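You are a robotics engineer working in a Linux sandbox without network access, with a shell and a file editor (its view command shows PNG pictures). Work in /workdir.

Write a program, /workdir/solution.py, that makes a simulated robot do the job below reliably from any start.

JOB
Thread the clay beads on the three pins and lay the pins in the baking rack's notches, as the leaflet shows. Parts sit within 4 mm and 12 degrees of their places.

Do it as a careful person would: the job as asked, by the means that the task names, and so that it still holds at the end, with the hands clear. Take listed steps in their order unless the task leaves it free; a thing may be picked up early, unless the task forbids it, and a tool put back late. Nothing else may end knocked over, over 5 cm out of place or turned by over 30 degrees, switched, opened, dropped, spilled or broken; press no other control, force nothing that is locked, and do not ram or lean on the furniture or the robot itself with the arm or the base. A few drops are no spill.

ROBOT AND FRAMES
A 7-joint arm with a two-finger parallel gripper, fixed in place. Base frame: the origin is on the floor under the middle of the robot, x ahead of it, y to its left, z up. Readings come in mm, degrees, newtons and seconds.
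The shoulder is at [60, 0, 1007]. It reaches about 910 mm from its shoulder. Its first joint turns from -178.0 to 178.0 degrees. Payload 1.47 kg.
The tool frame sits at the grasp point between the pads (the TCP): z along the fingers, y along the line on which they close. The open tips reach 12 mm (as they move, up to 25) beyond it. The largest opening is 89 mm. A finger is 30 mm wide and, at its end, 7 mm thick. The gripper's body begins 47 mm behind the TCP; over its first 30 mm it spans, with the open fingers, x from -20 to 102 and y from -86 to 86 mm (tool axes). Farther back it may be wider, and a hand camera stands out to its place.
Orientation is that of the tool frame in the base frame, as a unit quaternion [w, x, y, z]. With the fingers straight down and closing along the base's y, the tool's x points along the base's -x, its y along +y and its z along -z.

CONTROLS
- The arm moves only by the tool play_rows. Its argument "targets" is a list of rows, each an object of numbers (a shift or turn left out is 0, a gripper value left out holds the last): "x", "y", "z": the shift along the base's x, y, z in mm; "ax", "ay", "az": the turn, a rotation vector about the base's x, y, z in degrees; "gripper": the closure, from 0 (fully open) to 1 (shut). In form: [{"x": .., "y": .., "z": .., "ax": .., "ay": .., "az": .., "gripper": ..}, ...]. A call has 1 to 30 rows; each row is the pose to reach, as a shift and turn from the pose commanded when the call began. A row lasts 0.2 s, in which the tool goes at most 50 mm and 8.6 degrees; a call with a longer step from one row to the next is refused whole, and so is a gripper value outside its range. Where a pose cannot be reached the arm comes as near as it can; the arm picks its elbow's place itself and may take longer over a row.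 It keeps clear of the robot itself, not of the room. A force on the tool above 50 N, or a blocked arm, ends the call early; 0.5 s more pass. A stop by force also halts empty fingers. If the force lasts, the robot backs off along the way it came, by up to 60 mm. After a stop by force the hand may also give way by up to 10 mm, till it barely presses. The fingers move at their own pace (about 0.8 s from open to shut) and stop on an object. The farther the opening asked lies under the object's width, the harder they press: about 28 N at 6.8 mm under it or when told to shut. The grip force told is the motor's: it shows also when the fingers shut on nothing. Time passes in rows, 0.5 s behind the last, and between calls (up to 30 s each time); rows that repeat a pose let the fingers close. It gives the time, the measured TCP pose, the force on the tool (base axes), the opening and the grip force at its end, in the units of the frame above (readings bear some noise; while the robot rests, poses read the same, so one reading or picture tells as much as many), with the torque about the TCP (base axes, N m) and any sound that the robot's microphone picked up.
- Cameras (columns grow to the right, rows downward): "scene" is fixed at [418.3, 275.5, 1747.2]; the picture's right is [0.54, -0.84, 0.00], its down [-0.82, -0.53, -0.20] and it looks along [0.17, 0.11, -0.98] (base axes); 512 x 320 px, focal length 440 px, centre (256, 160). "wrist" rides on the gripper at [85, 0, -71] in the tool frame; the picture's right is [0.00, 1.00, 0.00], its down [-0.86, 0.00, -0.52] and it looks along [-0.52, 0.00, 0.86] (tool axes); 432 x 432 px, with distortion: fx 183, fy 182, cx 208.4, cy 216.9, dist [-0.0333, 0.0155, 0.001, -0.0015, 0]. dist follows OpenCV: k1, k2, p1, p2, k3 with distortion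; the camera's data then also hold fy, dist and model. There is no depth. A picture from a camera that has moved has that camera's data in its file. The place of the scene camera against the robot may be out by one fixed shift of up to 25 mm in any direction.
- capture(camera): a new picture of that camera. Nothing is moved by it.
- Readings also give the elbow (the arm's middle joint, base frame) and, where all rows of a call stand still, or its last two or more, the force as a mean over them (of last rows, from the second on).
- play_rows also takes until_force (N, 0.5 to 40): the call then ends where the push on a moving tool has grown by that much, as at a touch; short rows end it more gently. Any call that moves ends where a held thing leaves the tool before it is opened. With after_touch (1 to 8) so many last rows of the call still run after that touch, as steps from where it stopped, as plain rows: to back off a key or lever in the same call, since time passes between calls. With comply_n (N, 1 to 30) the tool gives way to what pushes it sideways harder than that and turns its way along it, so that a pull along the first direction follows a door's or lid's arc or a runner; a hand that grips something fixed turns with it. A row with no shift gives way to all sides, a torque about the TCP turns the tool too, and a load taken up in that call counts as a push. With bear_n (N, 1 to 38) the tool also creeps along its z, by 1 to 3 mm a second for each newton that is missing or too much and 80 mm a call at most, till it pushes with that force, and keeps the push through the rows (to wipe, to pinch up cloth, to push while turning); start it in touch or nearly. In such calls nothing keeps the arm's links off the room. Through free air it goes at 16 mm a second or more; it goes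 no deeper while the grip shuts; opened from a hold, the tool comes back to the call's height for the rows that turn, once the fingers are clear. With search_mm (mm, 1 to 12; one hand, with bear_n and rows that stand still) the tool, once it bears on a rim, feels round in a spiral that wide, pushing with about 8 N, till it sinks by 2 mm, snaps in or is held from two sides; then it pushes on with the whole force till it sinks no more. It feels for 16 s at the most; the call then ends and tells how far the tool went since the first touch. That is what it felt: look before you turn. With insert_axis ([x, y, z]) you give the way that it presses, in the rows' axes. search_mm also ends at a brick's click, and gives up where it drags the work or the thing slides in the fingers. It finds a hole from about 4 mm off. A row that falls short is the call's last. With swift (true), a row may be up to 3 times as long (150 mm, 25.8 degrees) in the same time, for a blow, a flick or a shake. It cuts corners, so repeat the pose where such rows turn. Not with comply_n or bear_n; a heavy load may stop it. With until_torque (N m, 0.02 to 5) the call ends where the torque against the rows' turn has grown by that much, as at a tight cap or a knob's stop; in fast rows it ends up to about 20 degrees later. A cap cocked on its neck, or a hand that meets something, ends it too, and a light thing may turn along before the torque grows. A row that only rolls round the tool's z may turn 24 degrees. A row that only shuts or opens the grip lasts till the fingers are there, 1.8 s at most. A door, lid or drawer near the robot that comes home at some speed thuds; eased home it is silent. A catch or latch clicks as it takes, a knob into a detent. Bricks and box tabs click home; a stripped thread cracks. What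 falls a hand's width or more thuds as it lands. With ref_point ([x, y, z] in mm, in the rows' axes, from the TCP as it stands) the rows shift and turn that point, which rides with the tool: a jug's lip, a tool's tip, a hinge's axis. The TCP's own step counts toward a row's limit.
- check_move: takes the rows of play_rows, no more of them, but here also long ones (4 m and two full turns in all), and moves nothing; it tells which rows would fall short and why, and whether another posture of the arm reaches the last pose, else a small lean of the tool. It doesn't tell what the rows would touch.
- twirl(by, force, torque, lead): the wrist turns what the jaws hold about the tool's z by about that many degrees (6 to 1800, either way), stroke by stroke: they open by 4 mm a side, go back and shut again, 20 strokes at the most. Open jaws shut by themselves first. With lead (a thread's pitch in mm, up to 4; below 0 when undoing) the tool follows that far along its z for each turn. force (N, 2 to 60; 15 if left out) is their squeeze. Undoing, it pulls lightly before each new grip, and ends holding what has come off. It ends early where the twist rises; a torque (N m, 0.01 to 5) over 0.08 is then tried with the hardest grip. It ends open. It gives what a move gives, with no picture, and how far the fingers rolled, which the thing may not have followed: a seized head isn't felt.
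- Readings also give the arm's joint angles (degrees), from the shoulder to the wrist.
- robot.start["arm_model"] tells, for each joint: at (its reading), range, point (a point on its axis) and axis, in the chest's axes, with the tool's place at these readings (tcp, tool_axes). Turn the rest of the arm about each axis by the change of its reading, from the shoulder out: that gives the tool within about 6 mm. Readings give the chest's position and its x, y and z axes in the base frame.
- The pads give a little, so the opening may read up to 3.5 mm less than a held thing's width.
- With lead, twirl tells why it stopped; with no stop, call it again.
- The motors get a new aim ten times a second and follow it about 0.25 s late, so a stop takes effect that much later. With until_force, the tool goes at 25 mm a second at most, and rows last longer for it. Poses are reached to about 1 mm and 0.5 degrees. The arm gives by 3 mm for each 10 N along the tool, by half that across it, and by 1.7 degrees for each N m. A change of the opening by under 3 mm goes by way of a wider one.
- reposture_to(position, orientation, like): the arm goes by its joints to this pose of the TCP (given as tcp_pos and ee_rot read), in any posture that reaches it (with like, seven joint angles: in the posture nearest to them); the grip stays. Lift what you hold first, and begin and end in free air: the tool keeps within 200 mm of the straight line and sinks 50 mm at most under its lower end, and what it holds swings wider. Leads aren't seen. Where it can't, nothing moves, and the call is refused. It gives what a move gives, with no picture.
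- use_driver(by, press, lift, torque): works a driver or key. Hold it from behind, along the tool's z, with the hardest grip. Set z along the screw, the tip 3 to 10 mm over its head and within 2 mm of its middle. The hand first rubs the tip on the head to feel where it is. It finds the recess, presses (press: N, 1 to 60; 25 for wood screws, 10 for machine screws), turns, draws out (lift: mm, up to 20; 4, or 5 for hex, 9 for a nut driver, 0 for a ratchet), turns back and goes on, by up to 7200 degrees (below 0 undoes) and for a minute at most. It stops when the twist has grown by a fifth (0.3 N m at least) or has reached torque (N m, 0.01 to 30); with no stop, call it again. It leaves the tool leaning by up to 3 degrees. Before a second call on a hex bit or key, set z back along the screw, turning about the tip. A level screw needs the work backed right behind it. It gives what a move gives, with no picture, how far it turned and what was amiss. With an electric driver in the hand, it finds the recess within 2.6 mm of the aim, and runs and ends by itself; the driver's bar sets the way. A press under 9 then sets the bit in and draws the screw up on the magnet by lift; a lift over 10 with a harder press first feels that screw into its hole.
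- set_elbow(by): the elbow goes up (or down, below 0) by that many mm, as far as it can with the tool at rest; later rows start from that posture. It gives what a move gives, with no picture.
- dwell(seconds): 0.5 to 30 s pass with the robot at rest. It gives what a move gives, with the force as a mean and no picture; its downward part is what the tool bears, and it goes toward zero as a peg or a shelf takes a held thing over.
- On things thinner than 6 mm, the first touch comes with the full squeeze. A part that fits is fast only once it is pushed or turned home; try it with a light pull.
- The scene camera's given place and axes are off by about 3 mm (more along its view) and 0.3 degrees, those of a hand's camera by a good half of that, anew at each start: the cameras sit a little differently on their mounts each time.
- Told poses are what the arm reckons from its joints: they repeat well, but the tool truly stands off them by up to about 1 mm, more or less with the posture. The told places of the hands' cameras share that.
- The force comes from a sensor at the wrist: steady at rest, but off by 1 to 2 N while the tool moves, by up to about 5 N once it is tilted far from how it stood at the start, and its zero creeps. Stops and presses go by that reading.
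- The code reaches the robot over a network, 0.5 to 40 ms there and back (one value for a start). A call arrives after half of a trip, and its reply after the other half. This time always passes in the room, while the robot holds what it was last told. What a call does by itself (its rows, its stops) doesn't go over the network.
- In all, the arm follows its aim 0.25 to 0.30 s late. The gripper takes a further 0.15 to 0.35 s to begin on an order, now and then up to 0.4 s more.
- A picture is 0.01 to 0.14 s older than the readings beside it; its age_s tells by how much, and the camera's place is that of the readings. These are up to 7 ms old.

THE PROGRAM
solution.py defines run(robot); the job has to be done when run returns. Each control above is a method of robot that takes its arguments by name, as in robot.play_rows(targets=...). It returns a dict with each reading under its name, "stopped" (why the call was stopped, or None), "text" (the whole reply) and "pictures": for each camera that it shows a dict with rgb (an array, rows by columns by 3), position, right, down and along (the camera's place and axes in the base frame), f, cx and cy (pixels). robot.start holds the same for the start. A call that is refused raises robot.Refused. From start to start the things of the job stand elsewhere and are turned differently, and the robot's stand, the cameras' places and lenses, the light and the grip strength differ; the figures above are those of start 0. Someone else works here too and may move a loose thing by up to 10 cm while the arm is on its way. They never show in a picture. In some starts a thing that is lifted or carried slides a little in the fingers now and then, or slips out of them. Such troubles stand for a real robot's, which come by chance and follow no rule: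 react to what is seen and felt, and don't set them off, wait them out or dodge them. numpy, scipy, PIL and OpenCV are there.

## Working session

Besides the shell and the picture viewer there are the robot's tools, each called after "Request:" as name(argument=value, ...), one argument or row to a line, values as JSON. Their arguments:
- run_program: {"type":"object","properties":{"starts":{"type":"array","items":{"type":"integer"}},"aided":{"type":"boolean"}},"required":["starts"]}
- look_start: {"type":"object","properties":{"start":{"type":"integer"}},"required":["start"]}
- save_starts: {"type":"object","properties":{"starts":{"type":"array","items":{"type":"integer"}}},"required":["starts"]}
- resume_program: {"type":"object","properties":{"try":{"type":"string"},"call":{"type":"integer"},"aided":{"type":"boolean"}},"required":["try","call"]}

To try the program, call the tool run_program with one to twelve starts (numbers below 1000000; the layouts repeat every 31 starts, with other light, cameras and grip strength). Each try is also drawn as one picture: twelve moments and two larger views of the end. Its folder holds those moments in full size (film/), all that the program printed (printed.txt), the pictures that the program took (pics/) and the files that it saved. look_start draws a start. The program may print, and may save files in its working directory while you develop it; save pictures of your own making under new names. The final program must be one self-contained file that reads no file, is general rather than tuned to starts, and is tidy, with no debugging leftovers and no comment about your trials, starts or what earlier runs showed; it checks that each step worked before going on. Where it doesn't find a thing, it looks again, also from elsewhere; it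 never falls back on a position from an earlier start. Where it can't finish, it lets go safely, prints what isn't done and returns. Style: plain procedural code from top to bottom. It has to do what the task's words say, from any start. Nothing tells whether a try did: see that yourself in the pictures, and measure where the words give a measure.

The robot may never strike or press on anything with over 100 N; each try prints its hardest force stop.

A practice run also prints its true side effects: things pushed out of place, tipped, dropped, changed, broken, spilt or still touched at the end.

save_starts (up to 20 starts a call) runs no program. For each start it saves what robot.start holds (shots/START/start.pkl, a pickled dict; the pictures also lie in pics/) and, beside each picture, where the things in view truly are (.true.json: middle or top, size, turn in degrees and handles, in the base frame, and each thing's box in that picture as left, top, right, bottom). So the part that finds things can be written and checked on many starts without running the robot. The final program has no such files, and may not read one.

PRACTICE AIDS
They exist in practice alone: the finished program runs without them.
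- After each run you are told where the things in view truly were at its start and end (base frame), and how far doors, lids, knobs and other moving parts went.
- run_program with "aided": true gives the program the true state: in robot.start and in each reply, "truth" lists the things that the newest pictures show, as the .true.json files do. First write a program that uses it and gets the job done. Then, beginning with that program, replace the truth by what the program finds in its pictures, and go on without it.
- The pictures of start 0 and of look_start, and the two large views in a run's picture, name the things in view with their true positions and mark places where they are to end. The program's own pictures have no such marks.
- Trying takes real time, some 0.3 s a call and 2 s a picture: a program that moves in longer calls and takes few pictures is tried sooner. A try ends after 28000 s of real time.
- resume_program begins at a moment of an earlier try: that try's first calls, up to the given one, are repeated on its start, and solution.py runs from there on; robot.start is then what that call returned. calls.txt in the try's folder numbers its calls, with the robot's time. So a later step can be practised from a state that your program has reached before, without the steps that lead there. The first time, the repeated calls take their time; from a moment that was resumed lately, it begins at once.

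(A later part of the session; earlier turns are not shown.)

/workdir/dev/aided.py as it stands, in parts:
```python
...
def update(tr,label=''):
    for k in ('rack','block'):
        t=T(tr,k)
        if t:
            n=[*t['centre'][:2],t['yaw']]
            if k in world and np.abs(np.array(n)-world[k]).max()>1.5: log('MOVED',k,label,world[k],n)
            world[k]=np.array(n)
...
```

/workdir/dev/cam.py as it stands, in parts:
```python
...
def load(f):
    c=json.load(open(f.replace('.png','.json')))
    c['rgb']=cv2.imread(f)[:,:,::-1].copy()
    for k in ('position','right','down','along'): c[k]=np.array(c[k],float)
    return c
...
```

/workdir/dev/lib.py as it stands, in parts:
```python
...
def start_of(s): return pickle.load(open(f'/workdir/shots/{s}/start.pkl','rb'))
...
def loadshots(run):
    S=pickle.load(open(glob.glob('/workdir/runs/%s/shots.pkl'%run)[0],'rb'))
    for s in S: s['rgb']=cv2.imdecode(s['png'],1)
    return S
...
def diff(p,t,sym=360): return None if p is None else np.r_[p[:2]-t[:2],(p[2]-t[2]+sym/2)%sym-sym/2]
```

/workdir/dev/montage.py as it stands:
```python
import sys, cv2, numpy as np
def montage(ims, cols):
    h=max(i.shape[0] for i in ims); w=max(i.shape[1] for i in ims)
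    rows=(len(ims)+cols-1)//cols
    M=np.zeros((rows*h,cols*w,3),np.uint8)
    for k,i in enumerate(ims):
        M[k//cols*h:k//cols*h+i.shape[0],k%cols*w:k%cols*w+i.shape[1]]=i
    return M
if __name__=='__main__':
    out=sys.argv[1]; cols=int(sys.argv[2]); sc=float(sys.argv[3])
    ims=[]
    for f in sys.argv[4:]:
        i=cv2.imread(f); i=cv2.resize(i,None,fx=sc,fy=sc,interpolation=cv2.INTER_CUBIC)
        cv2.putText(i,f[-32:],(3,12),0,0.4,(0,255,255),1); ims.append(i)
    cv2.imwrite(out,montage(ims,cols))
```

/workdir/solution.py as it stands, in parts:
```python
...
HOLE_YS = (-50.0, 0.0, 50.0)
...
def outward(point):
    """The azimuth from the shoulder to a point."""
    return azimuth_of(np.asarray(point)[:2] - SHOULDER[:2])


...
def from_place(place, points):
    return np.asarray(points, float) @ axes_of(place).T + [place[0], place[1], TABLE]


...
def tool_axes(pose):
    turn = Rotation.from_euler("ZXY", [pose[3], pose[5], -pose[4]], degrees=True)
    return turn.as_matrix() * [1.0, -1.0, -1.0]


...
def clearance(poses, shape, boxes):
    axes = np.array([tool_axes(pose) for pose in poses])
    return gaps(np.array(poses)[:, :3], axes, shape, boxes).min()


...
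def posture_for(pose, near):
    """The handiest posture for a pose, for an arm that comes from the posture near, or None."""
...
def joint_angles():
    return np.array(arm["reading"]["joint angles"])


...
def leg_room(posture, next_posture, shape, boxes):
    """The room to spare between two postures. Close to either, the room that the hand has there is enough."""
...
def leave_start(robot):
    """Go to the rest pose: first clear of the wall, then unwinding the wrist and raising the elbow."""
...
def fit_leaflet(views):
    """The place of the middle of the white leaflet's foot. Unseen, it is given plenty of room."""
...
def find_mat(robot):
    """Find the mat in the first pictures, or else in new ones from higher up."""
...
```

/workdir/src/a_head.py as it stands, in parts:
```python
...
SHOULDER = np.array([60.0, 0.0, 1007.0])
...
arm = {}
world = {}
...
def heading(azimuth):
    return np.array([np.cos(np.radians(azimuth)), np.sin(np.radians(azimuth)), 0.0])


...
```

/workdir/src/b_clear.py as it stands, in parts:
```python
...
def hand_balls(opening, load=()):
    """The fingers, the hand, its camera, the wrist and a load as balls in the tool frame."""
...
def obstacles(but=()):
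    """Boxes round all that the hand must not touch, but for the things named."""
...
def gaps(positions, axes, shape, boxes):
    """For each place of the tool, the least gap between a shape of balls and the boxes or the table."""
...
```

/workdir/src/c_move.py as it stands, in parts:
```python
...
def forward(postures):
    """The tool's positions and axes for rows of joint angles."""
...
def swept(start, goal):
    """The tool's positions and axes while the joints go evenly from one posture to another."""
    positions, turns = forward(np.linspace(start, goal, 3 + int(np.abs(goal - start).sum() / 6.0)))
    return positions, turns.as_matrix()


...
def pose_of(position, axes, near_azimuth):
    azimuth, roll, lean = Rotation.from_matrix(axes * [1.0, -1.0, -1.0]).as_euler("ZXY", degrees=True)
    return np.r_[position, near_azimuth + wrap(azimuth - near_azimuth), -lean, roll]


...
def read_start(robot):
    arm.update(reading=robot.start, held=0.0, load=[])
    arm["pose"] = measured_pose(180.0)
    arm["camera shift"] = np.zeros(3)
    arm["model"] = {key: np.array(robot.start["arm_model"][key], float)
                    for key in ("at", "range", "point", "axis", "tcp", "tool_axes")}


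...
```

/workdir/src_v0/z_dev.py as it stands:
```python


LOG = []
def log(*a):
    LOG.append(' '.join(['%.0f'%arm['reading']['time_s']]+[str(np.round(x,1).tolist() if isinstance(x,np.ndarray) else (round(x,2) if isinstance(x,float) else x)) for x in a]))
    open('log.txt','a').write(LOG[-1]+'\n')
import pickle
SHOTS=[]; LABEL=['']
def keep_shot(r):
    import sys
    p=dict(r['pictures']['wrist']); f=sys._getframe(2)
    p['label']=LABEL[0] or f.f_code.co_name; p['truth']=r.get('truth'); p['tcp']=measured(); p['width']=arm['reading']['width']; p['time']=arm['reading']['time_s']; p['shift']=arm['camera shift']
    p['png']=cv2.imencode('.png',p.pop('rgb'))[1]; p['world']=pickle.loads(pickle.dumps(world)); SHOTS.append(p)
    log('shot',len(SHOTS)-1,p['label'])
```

```bash
cd /workdir && cat > dev/t1.py <<'E'
exec(open('/workdir/dev/lib.py').read())
st=start_of(25)
class R: start=st
read_start(R)
print(arm['model']['range'])
S=loadshots('021_start25')
world.update(S[53]['world']); 
a=np.array([21,18,-2,116,116,-44,-68.]); b=np.array([-22,6,0,137,10,28,-32.])
shape=hand_balls(38)
world['standing'][[k for k in world['standing']][0]].append('red')
print(world['standing'],world['block'])
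P,A=swept(a,b); g=gaps(P,A,shape,obstacles())
for j,p,ax,gg in zip(np.linspace(a,b,len(P)),P,A,g): print(j,pose_of(p,ax,0),round(gg,1))
p,t=forward(np.array([[11,14,-5,132,64,-4,-24.]])); print(pose_of(p[0],t.as_matrix()[0],0), gaps(p,t.as_matrix(),shape,obstacles()))
E
python3 dev/t1.py
```

```text
[[-175.  175.]
 [-116.  118.]
 [-175.  175.]
 [  -3.  181.]
 [-175.  175.]
 [ -95.  178.]
 [-175.  175.]]
{50.0: ['red', 'white', 'red']} [523.9 -64.8 -66.9]
[ 21.  18.  -2. 116. 116. -44. -68.] [562.8 -41.9 931.4 -45.1  44.6   0. ] 24.0
[ 20.1  17.8  -2.  116.4 113.9 -42.6 -67.3] [570.  -47.1 933.3 -44.   45.3   0.6] 28.2
[ 19.3  17.5  -1.9 116.8 111.8 -41.1 -66.6] [576.9 -52.1 935.3 -42.9  46.    1.2] 32.1
[ 18.4  17.3  -1.9 117.3 109.6 -39.7 -65.8] [583.5 -56.8 937.1 -41.7  46.6   1.7] 37.3
[ 17.6  17.   -1.8 117.7 107.5 -38.2 -65.1] [589.9 -61.3 938.9 -40.6  47.2   2.1] 43.3
[ 16.7  16.8  -1.8 118.1 105.4 -36.8 -64.4] [595.9 -65.6 940.5 -39.4  47.7   2.5] 49.2
[ 15.8  16.6  -1.8 118.5 103.3 -35.4 -63.7] [601.7 -69.6 942.1 -38.2  48.1   2.9] 55.0
[ 15.   16.3  -1.7 118.9 101.2 -33.9 -63. ] [607.1 -73.4 943.5 -37.   48.6   3.2] 59.7
[ 14.1  16.1  -1.7 119.4  99.  -32.5 -62.2] [612.2 -77.  944.8 -35.7  48.9   3.5] 64.1
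[ 13.3  15.8  -1.6 119.8  96.9 -31.  -61.5] [617.  -80.4 946.  -34.5  49.2   3.7] 68.6
[ 12.4  15.6  -1.6 120.2  94.8 -29.6 -60.8] [621.5 -83.6 946.9 -33.3  49.5   3.9] 72.9
[ 11.5  15.4  -1.6 120.6  92.7 -28.2 -60.1] [625.7 -86.5 947.7 -32.   49.6   4.1] 76.2
[ 10.7  15.1  -1.5 121.   90.6 -26.7 -59.4] [629.5 -89.3 948.3 -30.8  49.8   4.2] 79.2
[  9.8  14.9  -1.5 121.5  88.4 -25.3 -58.6] [633.  -91.9 948.7 -29.5  49.8   4.3] 81.9
[  9.   14.6  -1.4 121.9  86.3 -23.8 -57.9] [636.2 -94.3 948.9 -28.3  49.8   4.4] 83.9
[  8.1  14.4  -1.4 122.3  84.2 -22.4 -57.2] [639.  -96.6 948.8 -27.1  49.7   4.4] 83.7
[  7.2  14.2  -1.4 122.7  82.1 -21.  -56.5] [641.4 -98.7 948.6 -25.8  49.6   4.5] 83.7
[  6.4  13.9  -1.3 123.1  80.  -19.5 -55.8] [ 643.5 -100.7  948.1  -24.6   49.4    4.5] 83.7
[  5.5  13.7  -1.3 123.6  77.8 -18.1 -55. ] [ 645.2 -102.6  947.4  -23.4   49.2    4.4] 83.7
[  4.7  13.4  -1.2 124.   75.7 -16.6 -54.3] [ 646.6 -104.3  946.4  -22.2   48.8    4.4] 83.8
[  3.8  13.2  -1.2 124.4  73.6 -15.2 -53.6] [ 647.5 -106.   945.2  -21.1   48.4    4.3] 84.0
[  2.9  13.   -1.2 124.8  71.5 -13.8 -52.9] [ 648.1 -107.5  943.7  -19.9   48.     4.3] 84.3
[  2.1  12.7  -1.1 125.2  69.4 -12.3 -52.2] [ 648.3 -109.   942.   -18.8   47.4    4.2] 84.5
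[  1.2  12.5  -1.1 125.7  67.2 -10.9 -51.4] [ 648.2 -110.5  940.1  -17.7   46.9    4.1] 84.9
[  0.4  12.2  -1.  126.1  65.1  -9.4 -50.7] [ 647.6 -111.9  937.9  -16.6   46.2    4. ] 84.8
[ -0.5  12.   -1.  126.5  63.   -8.  -50. ] [ 646.7 -113.2  935.5  -15.5   45.5    3.9] 82.8
[ -1.4  11.8  -1.  126.9  60.9  -6.6 -49.3] [ 645.3 -114.6  932.9  -14.4   44.7    3.8] 80.4
[ -2.2  11.5  -0.9 127.3  58.8  -5.1 -48.6] [ 643.6 -115.9  930.1  -13.4   43.9    3.7] 77.8
[ -3.1  11.3  -0.9 127.8  56.6  -3.7 -47.8] [ 641.4 -117.2  927.   -12.4   43.     3.5] 74.9
[ -3.9  11.   -0.8 128.2  54.5  -2.2 -47.1] [ 638.9 -118.6  923.8  -11.5   42.     3.4] 71.9
[ -4.8  10.8  -0.8 128.6  52.4  -0.8 -46.4] [ 635.9 -119.9  920.3  -10.5   41.     3.3] 68.7
[ -5.7  10.6  -0.8 129.   50.3   0.6 -45.7] [ 632.5 -121.4  916.7   -9.6   39.9    3.2] 65.4
[ -6.5  10.3  -0.7 129.4  48.2   2.1 -45. ] [ 628.8 -122.8  912.9   -8.7   38.8    3.1] 62.1
[ -7.4  10.1  -0.7 129.9  46.    3.5 -44.2] [ 624.6 -124.3  908.9   -7.9   37.6    2.9] 58.8
[ -8.2   9.8  -0.6 130.3  43.9   5.  -43.5] [ 620.  -125.9  904.9   -7.1   36.3    2.8] 55.7
[ -9.1   9.6  -0.6 130.7  41.8   6.4 -42.8] [ 615.  -127.6  900.6   -6.3   35.     2.7] 52.9
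[-10.    9.4  -0.6 131.1  39.7   7.8 -42.1] [ 609.7 -129.4  896.3   -5.5   33.7    2.6] 50.2
[-10.8   9.1  -0.5 131.5  37.6   9.3 -41.4] [ 603.9 -131.2  891.9   -4.8   32.3    2.5] 48.1
[-11.7   8.9  -0.5 132.   35.4  10.7 -40.6] [ 597.7 -133.2  887.4   -4.1   30.9    2.4] 46.7
[-12.5   8.6  -0.4 132.4  33.3  12.2 -39.9] [ 591.1 -135.3  882.9   -3.5   29.4    2.2] 46.3
[-13.4   8.4  -0.4 132.8  31.2  13.6 -39.2] [ 584.1 -137.5  878.3   -2.8   27.8    2.1] 47.1
[-14.3   8.2  -0.4 133.2  29.1  15.  -38.5] [ 576.8 -139.8  873.7   -2.3   26.3    2. ] 49.0
[-15.1   7.9  -0.3 133.6  27.   16.5 -37.8] [ 569.  -142.2  869.1   -1.7   24.6    1.9] 51.4
[-16.    7.7  -0.3 134.1  24.8  17.9 -37. ] [ 560.9 -144.8  864.5   -1.2   23.     1.7] 53.4
[-16.8   7.4  -0.2 134.5  22.7  19.4 -36.3] [ 552.4 -147.5  859.9   -0.7   21.3    1.6] 50.8
[-17.7   7.2  -0.2 134.9  20.6  20.8 -35.6] [ 543.6 -150.3  855.4   -0.2   19.6    1.5] 46.1
[-18.6   7.   -0.2 135.3  18.5  22.2 -34.9] [ 534.4 -153.3  851.     0.2   17.8    1.3] 43.1
[-19.4   6.7  -0.1 135.7  16.4  23.7 -34.2] [ 524.9 -156.4  846.7    0.6   16.     1.1] 40.7
[-20.3   6.5  -0.1 136.2  14.2  25.1 -33.4] [ 515.  -159.7  842.5    1.    14.2    1. ] 38.1
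[-21.1   6.2  -0.  136.6  12.1  26.6 -32.7] [ 504.8 -163.   838.4    1.3   12.3    0.8] 38.0
[-22.   6.   0. 137.  10.  28. -32.] [ 494.4 -166.6  834.5    1.6   10.4    0.6] 41.6
[612.3 -27.8 863.2 -29.3  31.5  18.7] [-8.3]
```

```bash
cd /workdir && cat dev/mk.sh && cat > dev/x_legs.py <<'E'

import pickle
def log(*a): pass
def keep_shot(r): pass
def run(robot):
    read_start(robot); world.clear(); world.update(beads=[], laid=[], standing={hole: [] for hole in HOLE_YS})
    find_mat(robot); world["leaflet"] = fit_leaflet([]); leave_start(robot)
    rng=np.random.default_rng(1); out=[]
    shape=hand_balls(88)
    while len(out)<140:
        p=from_place(world['mat'],[rng.uniform(-200,0),rng.uniform(-120,200),rng.uniform(270,380)])
        goal=np.r_[p,outward(p)+rng.uniform(-90,90),rng.choice([11,45,45,45,30,0]),0]
        a=joint_angles(); b=posture_for(goal,a)
        if b is None or clearance([goal],shape,obstacles())<60 or leg_room(a,b,shape,obstacles())<20: continue
        x,y,z,w=Rotation.from_matrix(tool_axes(goal)).as_quat()
        t0=robot.dwell(seconds=0.5)['time_s']
        try: r=robot.reposture_to(position=goal[:3].tolist(),like=b.tolist(),orientation=[float(v) for v in (w,x,y,z)])
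        except robot.Refused as e:
            out.append((a,b,None,None,str(e))); continue
        arm['reading']=r; arm['pose']=goal
        out.append((a,b,joint_angles(),r['time_s']-t0,r['text']))
        if r['stopped']: break
    pickle.dump((out,arm['model']),open('legs.pkl','wb'))
E
dev/mk.sh dev/x_legs.py; tail -5 solution.py
```

```text
#!/bin/bash
cd /workdir; cat src/[a-y]_*.py src/z_dev.py "$@" > solution.py; python -m pyflakes solution.py 2>/dev/null | head
            out.append((a,b,None,None,str(e))); continue
        arm['reading']=r; arm['pose']=goal
        out.append((a,b,joint_angles(),r['time_s']-t0,r['text']))
        if r['stopped']: break
    pickle.dump((out,arm['model']),open('legs.pkl','wb'))
```

Request:
run_program(
  starts=[25],
  aided=true,
)

```text
start 25: the program ran to its end; ended at 513 s after 284 calls; force stops 0; side effects: none; picture: runs/022_start25/film.png
truly, at the start (base frame, mm): steel baking rack middle [624.0, -226.0, 763.0], turned -84.0 degrees; baking pin middle [477.0, -84.0, 818.0], turned -67.0 degrees; red clay bead middle [641.0, -47.0, 750.0], turned 42.0 degrees; white clay bead middle [474.0, -237.0, 750.0], turned 59.0 degrees; red clay bead middle [737.0, -8.0, 750.0], turned 68.0 degrees; baking pin middle [523.0, -65.0, 818.0], turned -67.0 degrees; blue clay bead middle [662.0, -480.0, 750.0], turned -154.0 degrees; yellow clay bead middle [577.0, -359.0, 750.0], turned 155.0 degrees; green clay bead middle [623.0, -319.0, 750.0], turned -174.0 degrees; baking pin middle [569.0, -45.0, 818.0], turned -67.0 degrees; orange clay bead middle [489.0, -367.0, 750.0], turned -147.0 degrees; purple clay bead middle [418.0, -407.0, 750.0], turned -105.0 degrees; white clay bead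 middle [654.0, -93.0, 750.0], turned 46.0 degrees; drilled pin block middle [523.0, -65.0, 754.0], turned -67.0 degrees
truly, at the end (base frame, mm): steel baking rack middle [624.0, -226.0, 763.0], turned -84.0 degrees; baking pin middle [477.0, -84.0, 818.0], turned -67.0 degrees; red clay bead middle [641.0, -47.0, 750.0], turned 42.0 degrees; white clay bead middle [474.0, -237.0, 750.0], turned 59.0 degrees; red clay bead middle [737.0, -8.0, 750.0], turned 68.0 degrees; baking pin middle [523.0, -65.0, 818.0], turned -67.0 degrees; blue clay bead middle [662.0, -480.0, 750.0], turned -154.0 degrees; yellow clay bead middle [577.0, -359.0, 750.0], turned 155.0 degrees; green clay bead middle [623.0, -319.0, 750.0], turned -174.0 degrees; baking pin middle [569.0, -45.0, 818.0], turned -67.0 degrees; orange clay bead middle [489.0, -367.0, 750.0], turned -147.0 degrees; purple clay bead middle [418.0, -407.0, 750.0], turned -105.0 degrees; white clay bead middle [654.0, -93.0, 750.0], turned 46.0 degrees; drilled pin block middle [523.0, -65.0, 754.0], turned -67.0 degrees
```

```bash
cd /workdir && cat > dev/t2.py <<'E'
exec(open('/workdir/dev/lib.py').read())
st=start_of(25)
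class R: start=st
read_start(R)
out,model=pickle.load(open('/workdir/runs/022_start25/legs.pkl','rb')); arm['model']=model
print(out[0][4][:700])
rows=[]
for a,b,e,dt,txt in out:
    P,A=swept(a,b); line=np.linspace(P[0],P[-1],60)
    dev=np.linalg.norm(P[:,None]-line,axis=-1).min(1).max()
    sink=line[:,2].min()-P[:,2].min()
    rows.append((np.abs(b-a).max(),np.linalg.norm(b-a),np.linalg.norm(np.diff(P,axis=0),axis=1).sum(),np.linalg.norm(P[0]-P[-1]),dev,sink,dt or -1,-1 if e is None else np.abs(e-b).max(),np.abs(b-a).argmax()+1))
rows=np.array(rows)
for r in rows[np.argsort(rows[:,0])]: print(np.round(r,2).tolist())
E
python3 dev/t2.py
```

```text
time_s: 14.2
tcp_pos: [528.9, -12.8, 1026.0]
ee_rot: [-0.244, 0.711, 0.59, 0.296]
contact_force: [1.0, -0.5, -0.7]
wrist_torque: [0.11, 0.1, 0.1]
width: 88.9
gripper_force: 0.1
joint angles: [-17.8, 1.2, -4.1, 113.9, 45.0, 79.8, -115.6]
elbow: [115.3, -20.9, 1298.8]
chest position: [-0.0, -0.1, 1006.9]
chest axes: [[1.0, 0.0, 0.0], [0.0, 1.0, 0.0], [0.0, 0.0, 1.0]]
[6.54, 9.66, 19.8, 19.8, 0.19, 0.0, 0.9, 0.73, 7.0]
[7.38, 10.78, 70.3, 70.22, 1.46, 0.0, 0.9, 4.58, 1.0]
[10.94, 12.95, 135.49, 135.1, 4.49, 0.0, 1.9, 2.54, 1.0]
[16.03, 23.6, 99.6, 99.54, 1.58, 0.0, 1.2, 0.62, 7.0]
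[17.54, 25.39, 119.61, 119.32, 3.58, 0.0, 2.0, 0.94, 5.0]
[18.35, 32.18, 46.47, 46.47, 0.39, 0.0, 1.1, 2.46, 4.0]
[18.48, 25.26, 168.84, 167.86, 7.92, 0.0, 2.0, 0.13, 1.0]
[20.0, 36.42, 133.02, 132.49, 5.11, 0.0, 1.2, 0.29, 7.0]
[20.5, 34.92, 106.39, 105.71, 5.22, 0.0, 1.2, 0.43, 1.0]
[20.59, 28.8, 126.12, 125.56, 5.25, 0.0, 1.2, 1.92, 7.0]
[21.13, 37.03, 111.81, 111.41, 4.08, 0.0, 1.2, 1.18, 2.0]
[23.49, 44.47, 108.29, 107.1, 6.95, 0.0, 1.2, 2.02, 7.0]
[24.18, 39.89, 220.72, 218.51, 13.59, 0.0, 2.0, 11.92, 6.0]
[24.69, 47.44, 82.57, 80.1, 8.62, 0.0, 1.2, 0.67, 6.0]
[24.74, 33.2, 114.95, 114.95, 0.89, 0.0, 1.2, 3.47, 6.0]
[25.51, 49.35, 115.58, 114.61, 6.4, 0.0, 1.5, 1.11, 4.0]
[26.22, 34.72, 77.06, 76.99, 1.48, 0.0, 1.3, 0.38, 7.0]
[27.23, 48.8, 117.89, 116.22, 8.52, 0.0, 1.3, 1.19, 6.0]
[27.4, 37.52, 86.73, 85.52, 6.26, 0.0, 1.3, 7.35, 7.0]
[27.88, 46.6, 186.19, 185.13, 8.61, 0.0, 1.5, 3.49, 1.0]
[32.18, 57.69, 259.28, 256.49, 16.17, 0.0, 1.4, 12.78, 5.0]
[32.27, 51.32, 120.6, 119.72, 6.33, 0.0, 1.4, 0.11, 7.0]
[32.46, 46.32, 202.63, 201.48, 9.34, 0.05, 1.4, 1.03, 7.0]
[33.15, 42.21, 297.98, 293.88, 21.42, 0.0, 1.5, 0.93, 1.0]
[33.2, 37.88, 60.41, 54.67, 11.28, 0.0, 2.3, 1.19, 5.0]
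[35.11, 51.56, 226.81, 223.72, 16.06, 0.0, 2.3, 5.11, 1.0]
[35.52, 47.56, 106.02, 105.7, 3.46, 0.0, 1.5, 1.25, 7.0]
[36.59, 66.08, 292.51, 288.74, 20.23, 1.25, 2.3, 13.79, 1.0]
[37.21, 65.1, 201.96, 199.76, 12.84, 0.86, 1.5, 0.4, 5.0]
[39.34, 52.93, 71.3, 64.85, 12.54, 0.0, 1.5, 3.16, 6.0]
[39.38, 45.63, 125.68, 125.23, 4.76, 0.0, 1.6, 0.95, 7.0]
[42.23, 73.62, 144.27, 133.05, 18.69, 0.0, 1.6, 6.15, 6.0]
[42.64, 62.73, 76.13, 74.4, 6.44, 0.0, 1.6, 1.07, 7.0]
[43.7, 83.86, 190.24, 188.2, 12.09, 0.0, 1.6, 3.06, 4.0]
[44.33, 55.47, 94.13, 93.97, 2.43, 0.0, 1.6, 1.01, 7.0]
[45.43, 73.51, 230.83, 225.63, 21.03, 0.0, 1.6, 1.34, 6.0]
[46.06, 73.2, 44.47, 37.54, 9.99, 0.0, 1.7, 1.61, 6.0]
[46.91, 89.19, 95.51, 59.2, 34.74, 0.0, 1.7, 0.76, 7.0]
[49.05, 54.48, 75.43, 75.38, 1.24, 0.0, 1.7, 2.29, 7.0]
[49.28, 64.36, 179.31, 178.25, 8.46, 0.49, 1.7, 5.43, 7.0]
[49.37, 82.19, 141.97, 134.58, 19.32, 0.0, 1.8, 0.49, 4.0]
[49.49, 72.87, 220.34, 218.27, 11.87, 0.18, 2.5, 1.5, 5.0]
[50.03, 94.57, 133.47, 129.81, 13.2, 0.0, 1.8, 4.63, 4.0]
[51.08, 82.72, 193.43, 186.58, 21.32, 0.0, 1.8, 0.47, 6.0]
[51.23, 80.22, 169.63, 165.24, 16.54, 0.0, 1.8, 0.42, 4.0]
[52.22, 67.44, 138.09, 120.5, 26.17, 0.28, 1.7, 0.8, 5.0]
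[52.88, 69.13, 149.97, 124.33, 31.84, 0.38, 1.8, 0.92, 5.0]
[53.39, 76.2, 115.08, 70.85, 40.72, 0.0, 1.8, 1.15, 6.0]
[53.82, 75.22, 93.73, 74.32, 24.64, 0.75, 1.8, 0.4, 7.0]
[53.9, 84.63, 96.11, 91.74, 12.25, 0.08, 1.9, 0.35, 7.0]
[54.1, 88.54, 214.96, 208.85, 19.06, 0.0, 1.8, 11.45, 7.0]
[55.12, 89.11, 219.12, 213.24, 21.65, 0.0, 1.8, 0.78, 6.0]
[58.67, 78.06, 187.61, 184.58, 14.56, 0.0, 1.9, 0.32, 7.0]
[59.07, 75.71, 156.95, 154.87, 11.05, 0.0, 1.9, 0.99, 7.0]
[61.29, 82.99, 143.65, 134.08, 22.33, 0.0, 1.9, 2.67, 6.0]
[61.37, 85.34, 59.62, 46.43, 9.38, 8.1, 2.0, 0.57, 7.0]
[61.64, 93.73, 323.29, 313.01, 34.79, 4.67, 2.0, 2.95, 7.0]
[63.37, 108.15, 86.07, 64.49, 25.71, 0.0, 2.0, 0.55, 6.0]
[63.68, 105.62, 102.13, 86.53, 22.25, 0.0, 2.0, 1.26, 6.0]
[64.68, 75.71, 227.73, 226.11, 11.79, 0.0, 2.0, 1.04, 7.0]
[66.4, 121.79, 147.64, 113.79, 40.97, 0.0, 2.1, 2.68, 7.0]
[66.74, 80.6, 80.29, 80.22, 1.51, 0.0, 2.1, 3.24, 7.0]
[68.54, 115.6, 174.37, 152.92, 13.21, 0.0, 2.3, 0.87, 4.0]
[68.58, 89.8, 90.83, 88.65, 8.41, 0.0, 2.1, 0.18, 7.0]
[68.9, 92.29, 211.28, 209.99, 8.7, 0.0, 2.2, 0.22, 7.0]
[69.08, 113.87, 129.2, 115.87, 18.02, 0.0, 2.1, 0.56, 6.0]
[70.46, 95.88, 204.12, 197.33, 21.31, 0.0, 2.2, 0.67, 7.0]
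[71.27, 73.91, 64.16, 64.08, 1.51, 0.0, 2.1, 2.81, 7.0]
[73.16, 104.48, 243.48, 242.44, 9.68, 0.0, 2.2, 1.56, 7.0]
[73.97, 97.28, 142.98, 86.24, 53.06, 0.0, 2.2, 0.19, 6.0]
[74.83, 87.69, 48.03, 27.1, 17.65, 15.86, 2.2, 0.74, 7.0]
[75.17, 107.1, 221.39, 213.57, 25.14, 0.0, 2.2, 1.32, 7.0]
[76.03, 102.21, 176.09, 175.7, 4.72, 0.0, 2.3, 2.87, 7.0]
[79.58, 85.01, 101.41, 101.28, 2.3, 0.0, 2.4, 0.52, 7.0]
[81.46, 115.8, 161.57, 159.66, 10.5, 0.0, 2.4, 0.31, 7.0]
[81.72, 85.52, 65.17, 65.0, 2.08, 0.0, 2.3, 0.62, 7.0]
[81.84, 102.9, 198.14, 165.46, 48.21, 0.0, 2.4, 2.67, 6.0]
[82.81, 101.32, 75.08, 68.4, 13.01, 11.04, 2.4, 0.39, 7.0]
[84.42, 103.88, 235.83, 231.57, 19.28, 0.0, 2.4, 4.49, 7.0]
[85.95, 97.73, 106.87, 106.16, 4.69, 0.0, 2.4, 0.24, 7.0]
[88.62, 122.49, 80.23, 51.01, 26.18, 14.09, 2.5, 0.6, 7.0]
[89.16, 110.2, 172.7, 171.46, 8.98, 2.25, 2.5, 0.66, 7.0]
[89.54, 117.03, 99.27, 76.11, 29.78, 2.04, 3.3, 0.47, 7.0]
[89.82, 136.28, 321.74, 305.36, 43.79, 0.0, 2.7, 0.81, 4.0]
[90.3, 109.43, 167.39, 162.63, 16.49, 0.0, 2.6, 0.22, 7.0]
[91.27, 102.66, 168.99, 168.8, 3.58, 0.0, 3.3, 3.75, 7.0]
[91.36, 93.81, 196.29, 195.32, 8.48, 0.05, 2.7, 5.23, 7.0]
[92.13, 98.21, 65.91, 65.75, 2.04, 0.0, 2.5, 2.64, 7.0]
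[92.49, 147.32, 209.0, 179.84, 43.16, 12.84, 2.6, 1.42, 7.0]
[92.55, 116.25, 115.31, 83.91, 33.99, 6.62, 2.5, 1.24, 7.0]
[96.04, 98.02, 58.8, 58.77, 0.85, 0.0, 2.6, 0.19, 7.0]
[96.12, 101.86, 95.37, 95.08, 3.26, 0.0, 2.7, 2.66, 7.0]
[96.99, 109.21, 202.12, 200.4, 11.0, 0.0, 2.7, 7.07, 7.0]
[98.38, 123.26, 276.74, 272.58, 20.67, 19.01, 2.6, 1.98, 7.0]
[101.86, 113.5, 189.31, 188.53, 7.38, 0.0, 2.8, 0.32, 7.0]
[101.96, 156.92, 198.6, 184.93, 31.12, 0.0, 2.8, 0.98, 7.0]
[103.62, 110.01, 61.07, 57.06, 9.43, 4.43, 2.8, 0.88, 7.0]
[106.08, 111.64, 88.85, 86.1, 9.49, 0.0, 2.8, 3.91, 7.0]
[109.89, 135.57, 146.01, 142.0, 14.49, 5.38, 3.0, 0.93, 7.0]
[110.07, 140.29, 78.64, 78.29, 3.15, 0.0, 2.9, 1.27, 7.0]
[112.21, 130.94, 118.04, 111.54, 16.15, 0.0, 3.0, 3.47, 7.0]
[114.82, 143.18, 195.87, 194.52, 9.2, 0.0, 3.0, 0.12, 7.0]
[115.37, 134.96, 170.05, 151.08, 33.05, 15.96, 3.0, 3.85, 7.0]
[116.34, 130.08, 182.49, 177.97, 16.25, 0.73, 3.0, 4.01, 7.0]
[117.37, 135.04, 281.71, 272.05, 31.3, 0.0, 3.1, 0.79, 7.0]
[121.22, 133.79, 94.66, 83.21, 18.99, 7.18, 3.9, 3.08, 7.0]
[124.89, 157.57, 161.74, 146.98, 25.08, 8.85, 3.2, 1.61, 7.0]
[124.9, 140.32, 119.9, 90.67, 34.61, 0.0, 3.2, 2.42, 7.0]
[139.94, 161.86, 226.34, 225.85, 6.6, 0.0, 3.5, 1.43, 7.0]
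[140.18, 158.06, 198.18, 190.22, 24.13, 2.64, 3.5, 3.08, 7.0]
[141.39, 191.42, 179.82, 94.81, 70.66, 12.32, 3.5, 2.47, 7.0]
[144.36, 161.87, 238.93, 210.6, 47.97, 36.43, 4.4, 7.08, 7.0]
[144.53, 164.45, 277.18, 268.16, 30.15, 9.42, 3.6, 2.03, 7.0]
[147.41, 159.48, 179.01, 169.71, 22.94, 0.96, 3.7, 0.99, 7.0]
[150.51, 174.64, 112.6, 91.95, 29.24, 18.58, 3.7, 1.19, 7.0]
[151.2, 174.31, 155.71, 87.69, 54.43, 0.0, 3.7, 0.2, 7.0]
[151.22, 173.47, 167.25, 134.44, 41.92, 24.66, 3.7, 1.54, 7.0]
[151.49, 175.8, 130.91, 117.28, 27.05, 0.0, 3.7, 3.65, 7.0]
[151.51, 169.87, 174.17, 168.49, 11.76, 0.0, 3.8, 4.04, 7.0]
[153.65, 163.71, 145.71, 130.94, 27.57, 17.78, 3.8, 1.3, 7.0]
[156.57, 186.91, 235.66, 186.48, 54.38, 39.16, 3.8, 3.95, 7.0]
[157.28, 168.04, 117.16, 93.05, 28.94, 20.13, 3.8, 10.43, 7.0]
[166.87, 200.34, 170.3, 114.32, 41.41, 29.71, 4.0, 14.35, 7.0]
[167.59, 175.16, 290.59, 288.16, 16.4, 2.29, 4.0, 5.65, 7.0]
[170.16, 182.56, 107.84, 89.7, 25.11, 18.22, 4.1, 2.44, 7.0]
[172.01, 203.99, 200.7, 139.05, 67.48, 9.14, 4.2, 1.82, 7.0]
[173.66, 191.1, 263.79, 263.21, 7.53, 0.0, 4.2, 2.66, 7.0]
[174.25, 192.46, 213.22, 208.04, 19.4, 5.66, 4.3, 0.33, 7.0]
[175.18, 185.29, 81.84, 64.69, 8.85, 4.09, 4.1, 4.15, 7.0]
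[175.28, 200.88, 237.61, 160.63, 69.77, 27.6, 4.2, 1.57, 7.0]
[177.21, 221.34, 202.99, 181.74, 35.14, 16.96, 4.2, 1.01, 7.0]
[177.37, 195.95, 160.76, 112.99, 45.48, 16.69, 4.2, 3.43, 7.0]
[178.14, 192.03, 144.63, 142.68, 9.92, 1.36, 4.3, 2.59, 7.0]
[178.2, 207.17, 155.03, 91.88, 28.85, 20.04, 4.3, 0.6, 7.0]
[178.67, 211.05, 205.37, 169.87, 48.88, 6.94, 4.2, 5.4, 7.0]
[181.18, 199.07, 180.13, 127.58, 54.49, 39.53, 4.3, 3.79, 7.0]
[195.95, 206.35, 155.08, 141.84, 26.32, 16.45, 4.6, 1.59, 7.0]
[204.97, 237.49, 204.19, 148.5, 30.62, 12.51, 4.7, 4.54, 7.0]
[205.9, 227.03, 253.08, 183.47, 74.3, 38.96, 4.7, 3.03, 7.0]
[223.47, 246.01, 229.78, 149.9, 75.29, 22.24, 5.1, 0.18, 7.0]
```

View /workdir/runs/021_start25/film.png

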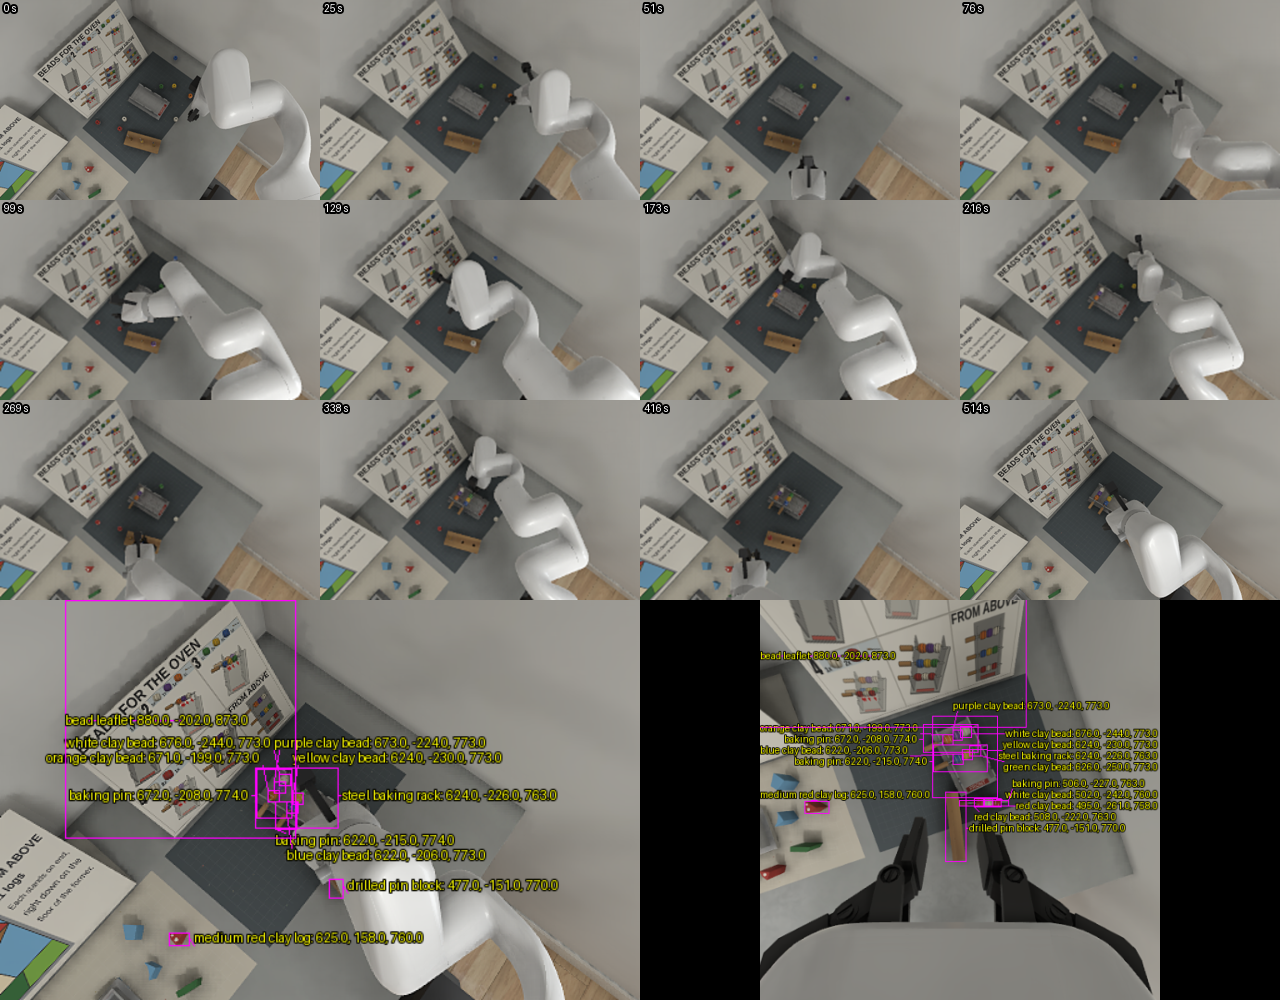

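```bash
cd /workdir && cat > dev/x_legs.py <<'E'

import pickle
def log(*a): pass
def keep_shot(r): pass
def run(robot):
    read_start(robot); world.clear(); world.update(beads=[], laid=[], standing={hole: [] for hole in HOLE_YS})
    find_mat(robot); world["leaflet"] = fit_leaflet([]); leave_start(robot)
    rng=np.random.default_rng(1); out=[]
    def go(b,goal=None):
        a=joint_angles()
        if goal is None:
            P,t=forward(b[None]); goal=pose_of(P[0],t.as_matrix()[0],0)
        x,y,z,w=Rotation.from_matrix(tool_axes(goal)).as_quat()
        t0=robot.dwell(seconds=0.5)['time_s']
        try: r=robot.reposture_to(position=goal[:3].tolist(),like=b.tolist(),orientation=[float(v) for v in (w,x,y,z)])
        except robot.Refused as e:
            out.append((a,b,None,None,str(e))); return
        arm['reading']=r; arm['pose']=goal
        out.append((a,b,joint_angles(),r['time_s']-t0,r['text']))
    for j1 in (0,30,60,90,115): go(np.array([j1,5,0,110,0,45,0.]))
    sh=np.array([115,0,0,0,0,0,0.])
    for k in range(3):
        go(np.array([21,18,-2,116,116,-44,-68.])+sh); go(np.array([-22,6,0,137,10,28,-32.])+sh)
    k=0
    while len(out)<130:
        k+=1
        p=SHOULDER+heading(115+rng.uniform(-20,20))*rng.uniform(400,650); p[2]=rng.uniform(840,940)
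        goal=np.r_[p,outward(p)+rng.uniform(-70,70),(11,45)[len(out)%2],0]
        a=joint_angles(); b=posture_for(goal,a)
        if b is None: continue
        P,A=swept(a,b); line=np.linspace(P[0],P[-1],60)
        dev=np.linalg.norm(P[:,None]-line,axis=-1).min(1).max()
        if dev<70 and rng.random()<0.93: continue
        go(b,goal)
        if arm['reading']['stopped']: break
    pickle.dump((out,arm['model']),open('legs.pkl','wb'))
E
dev/mk.sh dev/x_legs.py; cat > dev/t2.py <<'E'
exec(open('/workdir/dev/lib.py').read())
st=start_of(25)
class R: start=st
read_start(R)
out,model=pickle.load(open('/workdir/runs/%s/legs.pkl'%sys.argv[1],'rb')); arm['model']=model
rows=[]
for k,(a,b,e,dt,txt) in enumerate(out):
    P,A=swept(a,b); line=np.linspace(P[0],P[-1],60)
    dev=np.linalg.norm(P[:,None]-line,axis=-1).min(1).max()
    sink=line[:,2].min()-P[:,2].min()
    m=np.abs(b-a).max()
    rows.append((dev,'%3d dev %3.0f sink %2.0f len %3.0f max %3.0f extra %4.1f enderr %2.0f'%(k,dev,sink,np.linalg.norm(P[0]-P[-1]),m,(dt or -1)-0.73-m/50,-1 if e is None else np.abs(e-b).max())+('' if dt and dt-0.73-m/50<0.25 else ' %s %s %s'%(np.round(a).astype(int).tolist(),np.round(b).astype(int).tolist(),txt[:30] if not dt else ''))))
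for d,r in sorted(rows): 
    if d>55 or len(r)>70: print(r)
E
```

```text
(no output)
```

Request:
run_program(
  starts=[25],
  aided=true,
)

```text
start 25: the program ran to its end; ended at 366 s after 264 calls; force stops 0; side effects: none; picture: runs/023_start25/film.png
truly, at the start (base frame, mm): steel baking rack middle [624.0, -226.0, 763.0], turned -84.0 degrees; baking pin middle [477.0, -84.0, 818.0], turned -67.0 degrees; red clay bead middle [641.0, -47.0, 750.0], turned 42.0 degrees; white clay bead middle [474.0, -237.0, 750.0], turned 59.0 degrees; red clay bead middle [737.0, -8.0, 750.0], turned 68.0 degrees; baking pin middle [523.0, -65.0, 818.0], turned -67.0 degrees; blue clay bead middle [662.0, -480.0, 750.0], turned -154.0 degrees; yellow clay bead middle [577.0, -359.0, 750.0], turned 155.0 degrees; green clay bead middle [623.0, -319.0, 750.0], turned -174.0 degrees; baking pin middle [569.0, -45.0, 818.0], turned -67.0 degrees; orange clay bead middle [489.0, -367.0, 750.0], turned -147.0 degrees; purple clay bead middle [418.0, -407.0, 750.0], turned -105.0 degrees; white clay bead middle [654.0, -93.0, 750.0], turned 46.0 degrees; drilled pin block middle [523.0, -65.0, 754.0], turned -67.0 degrees
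truly, at the end (base frame, mm): steel baking rack middle [624.0, -226.0, 763.0], turned -84.0 degrees; red clay bead middle [641.0, -47.0, 750.0], turned 42.0 degrees; white clay bead middle [474.0, -237.0, 750.0], turned 59.0 degrees; red clay bead middle [737.0, -8.0, 750.0], turned 68.0 degrees; blue clay bead middle [662.0, -480.0, 750.0], turned -154.0 degrees; yellow clay bead middle [577.0, -359.0, 750.0], turned 155.0 degrees; green clay bead middle [623.0, -319.0, 750.0], turned -174.0 degrees; baking pin middle [569.0, -45.0, 818.0], turned -67.0 degrees; orange clay bead middle [489.0, -367.0, 750.0], turned -147.0 degrees; purple clay bead middle [418.0, -407.0, 750.0], turned -105.0 degrees; white clay bead middle [654.0, -93.0, 750.0], turned 46.0 degrees
```

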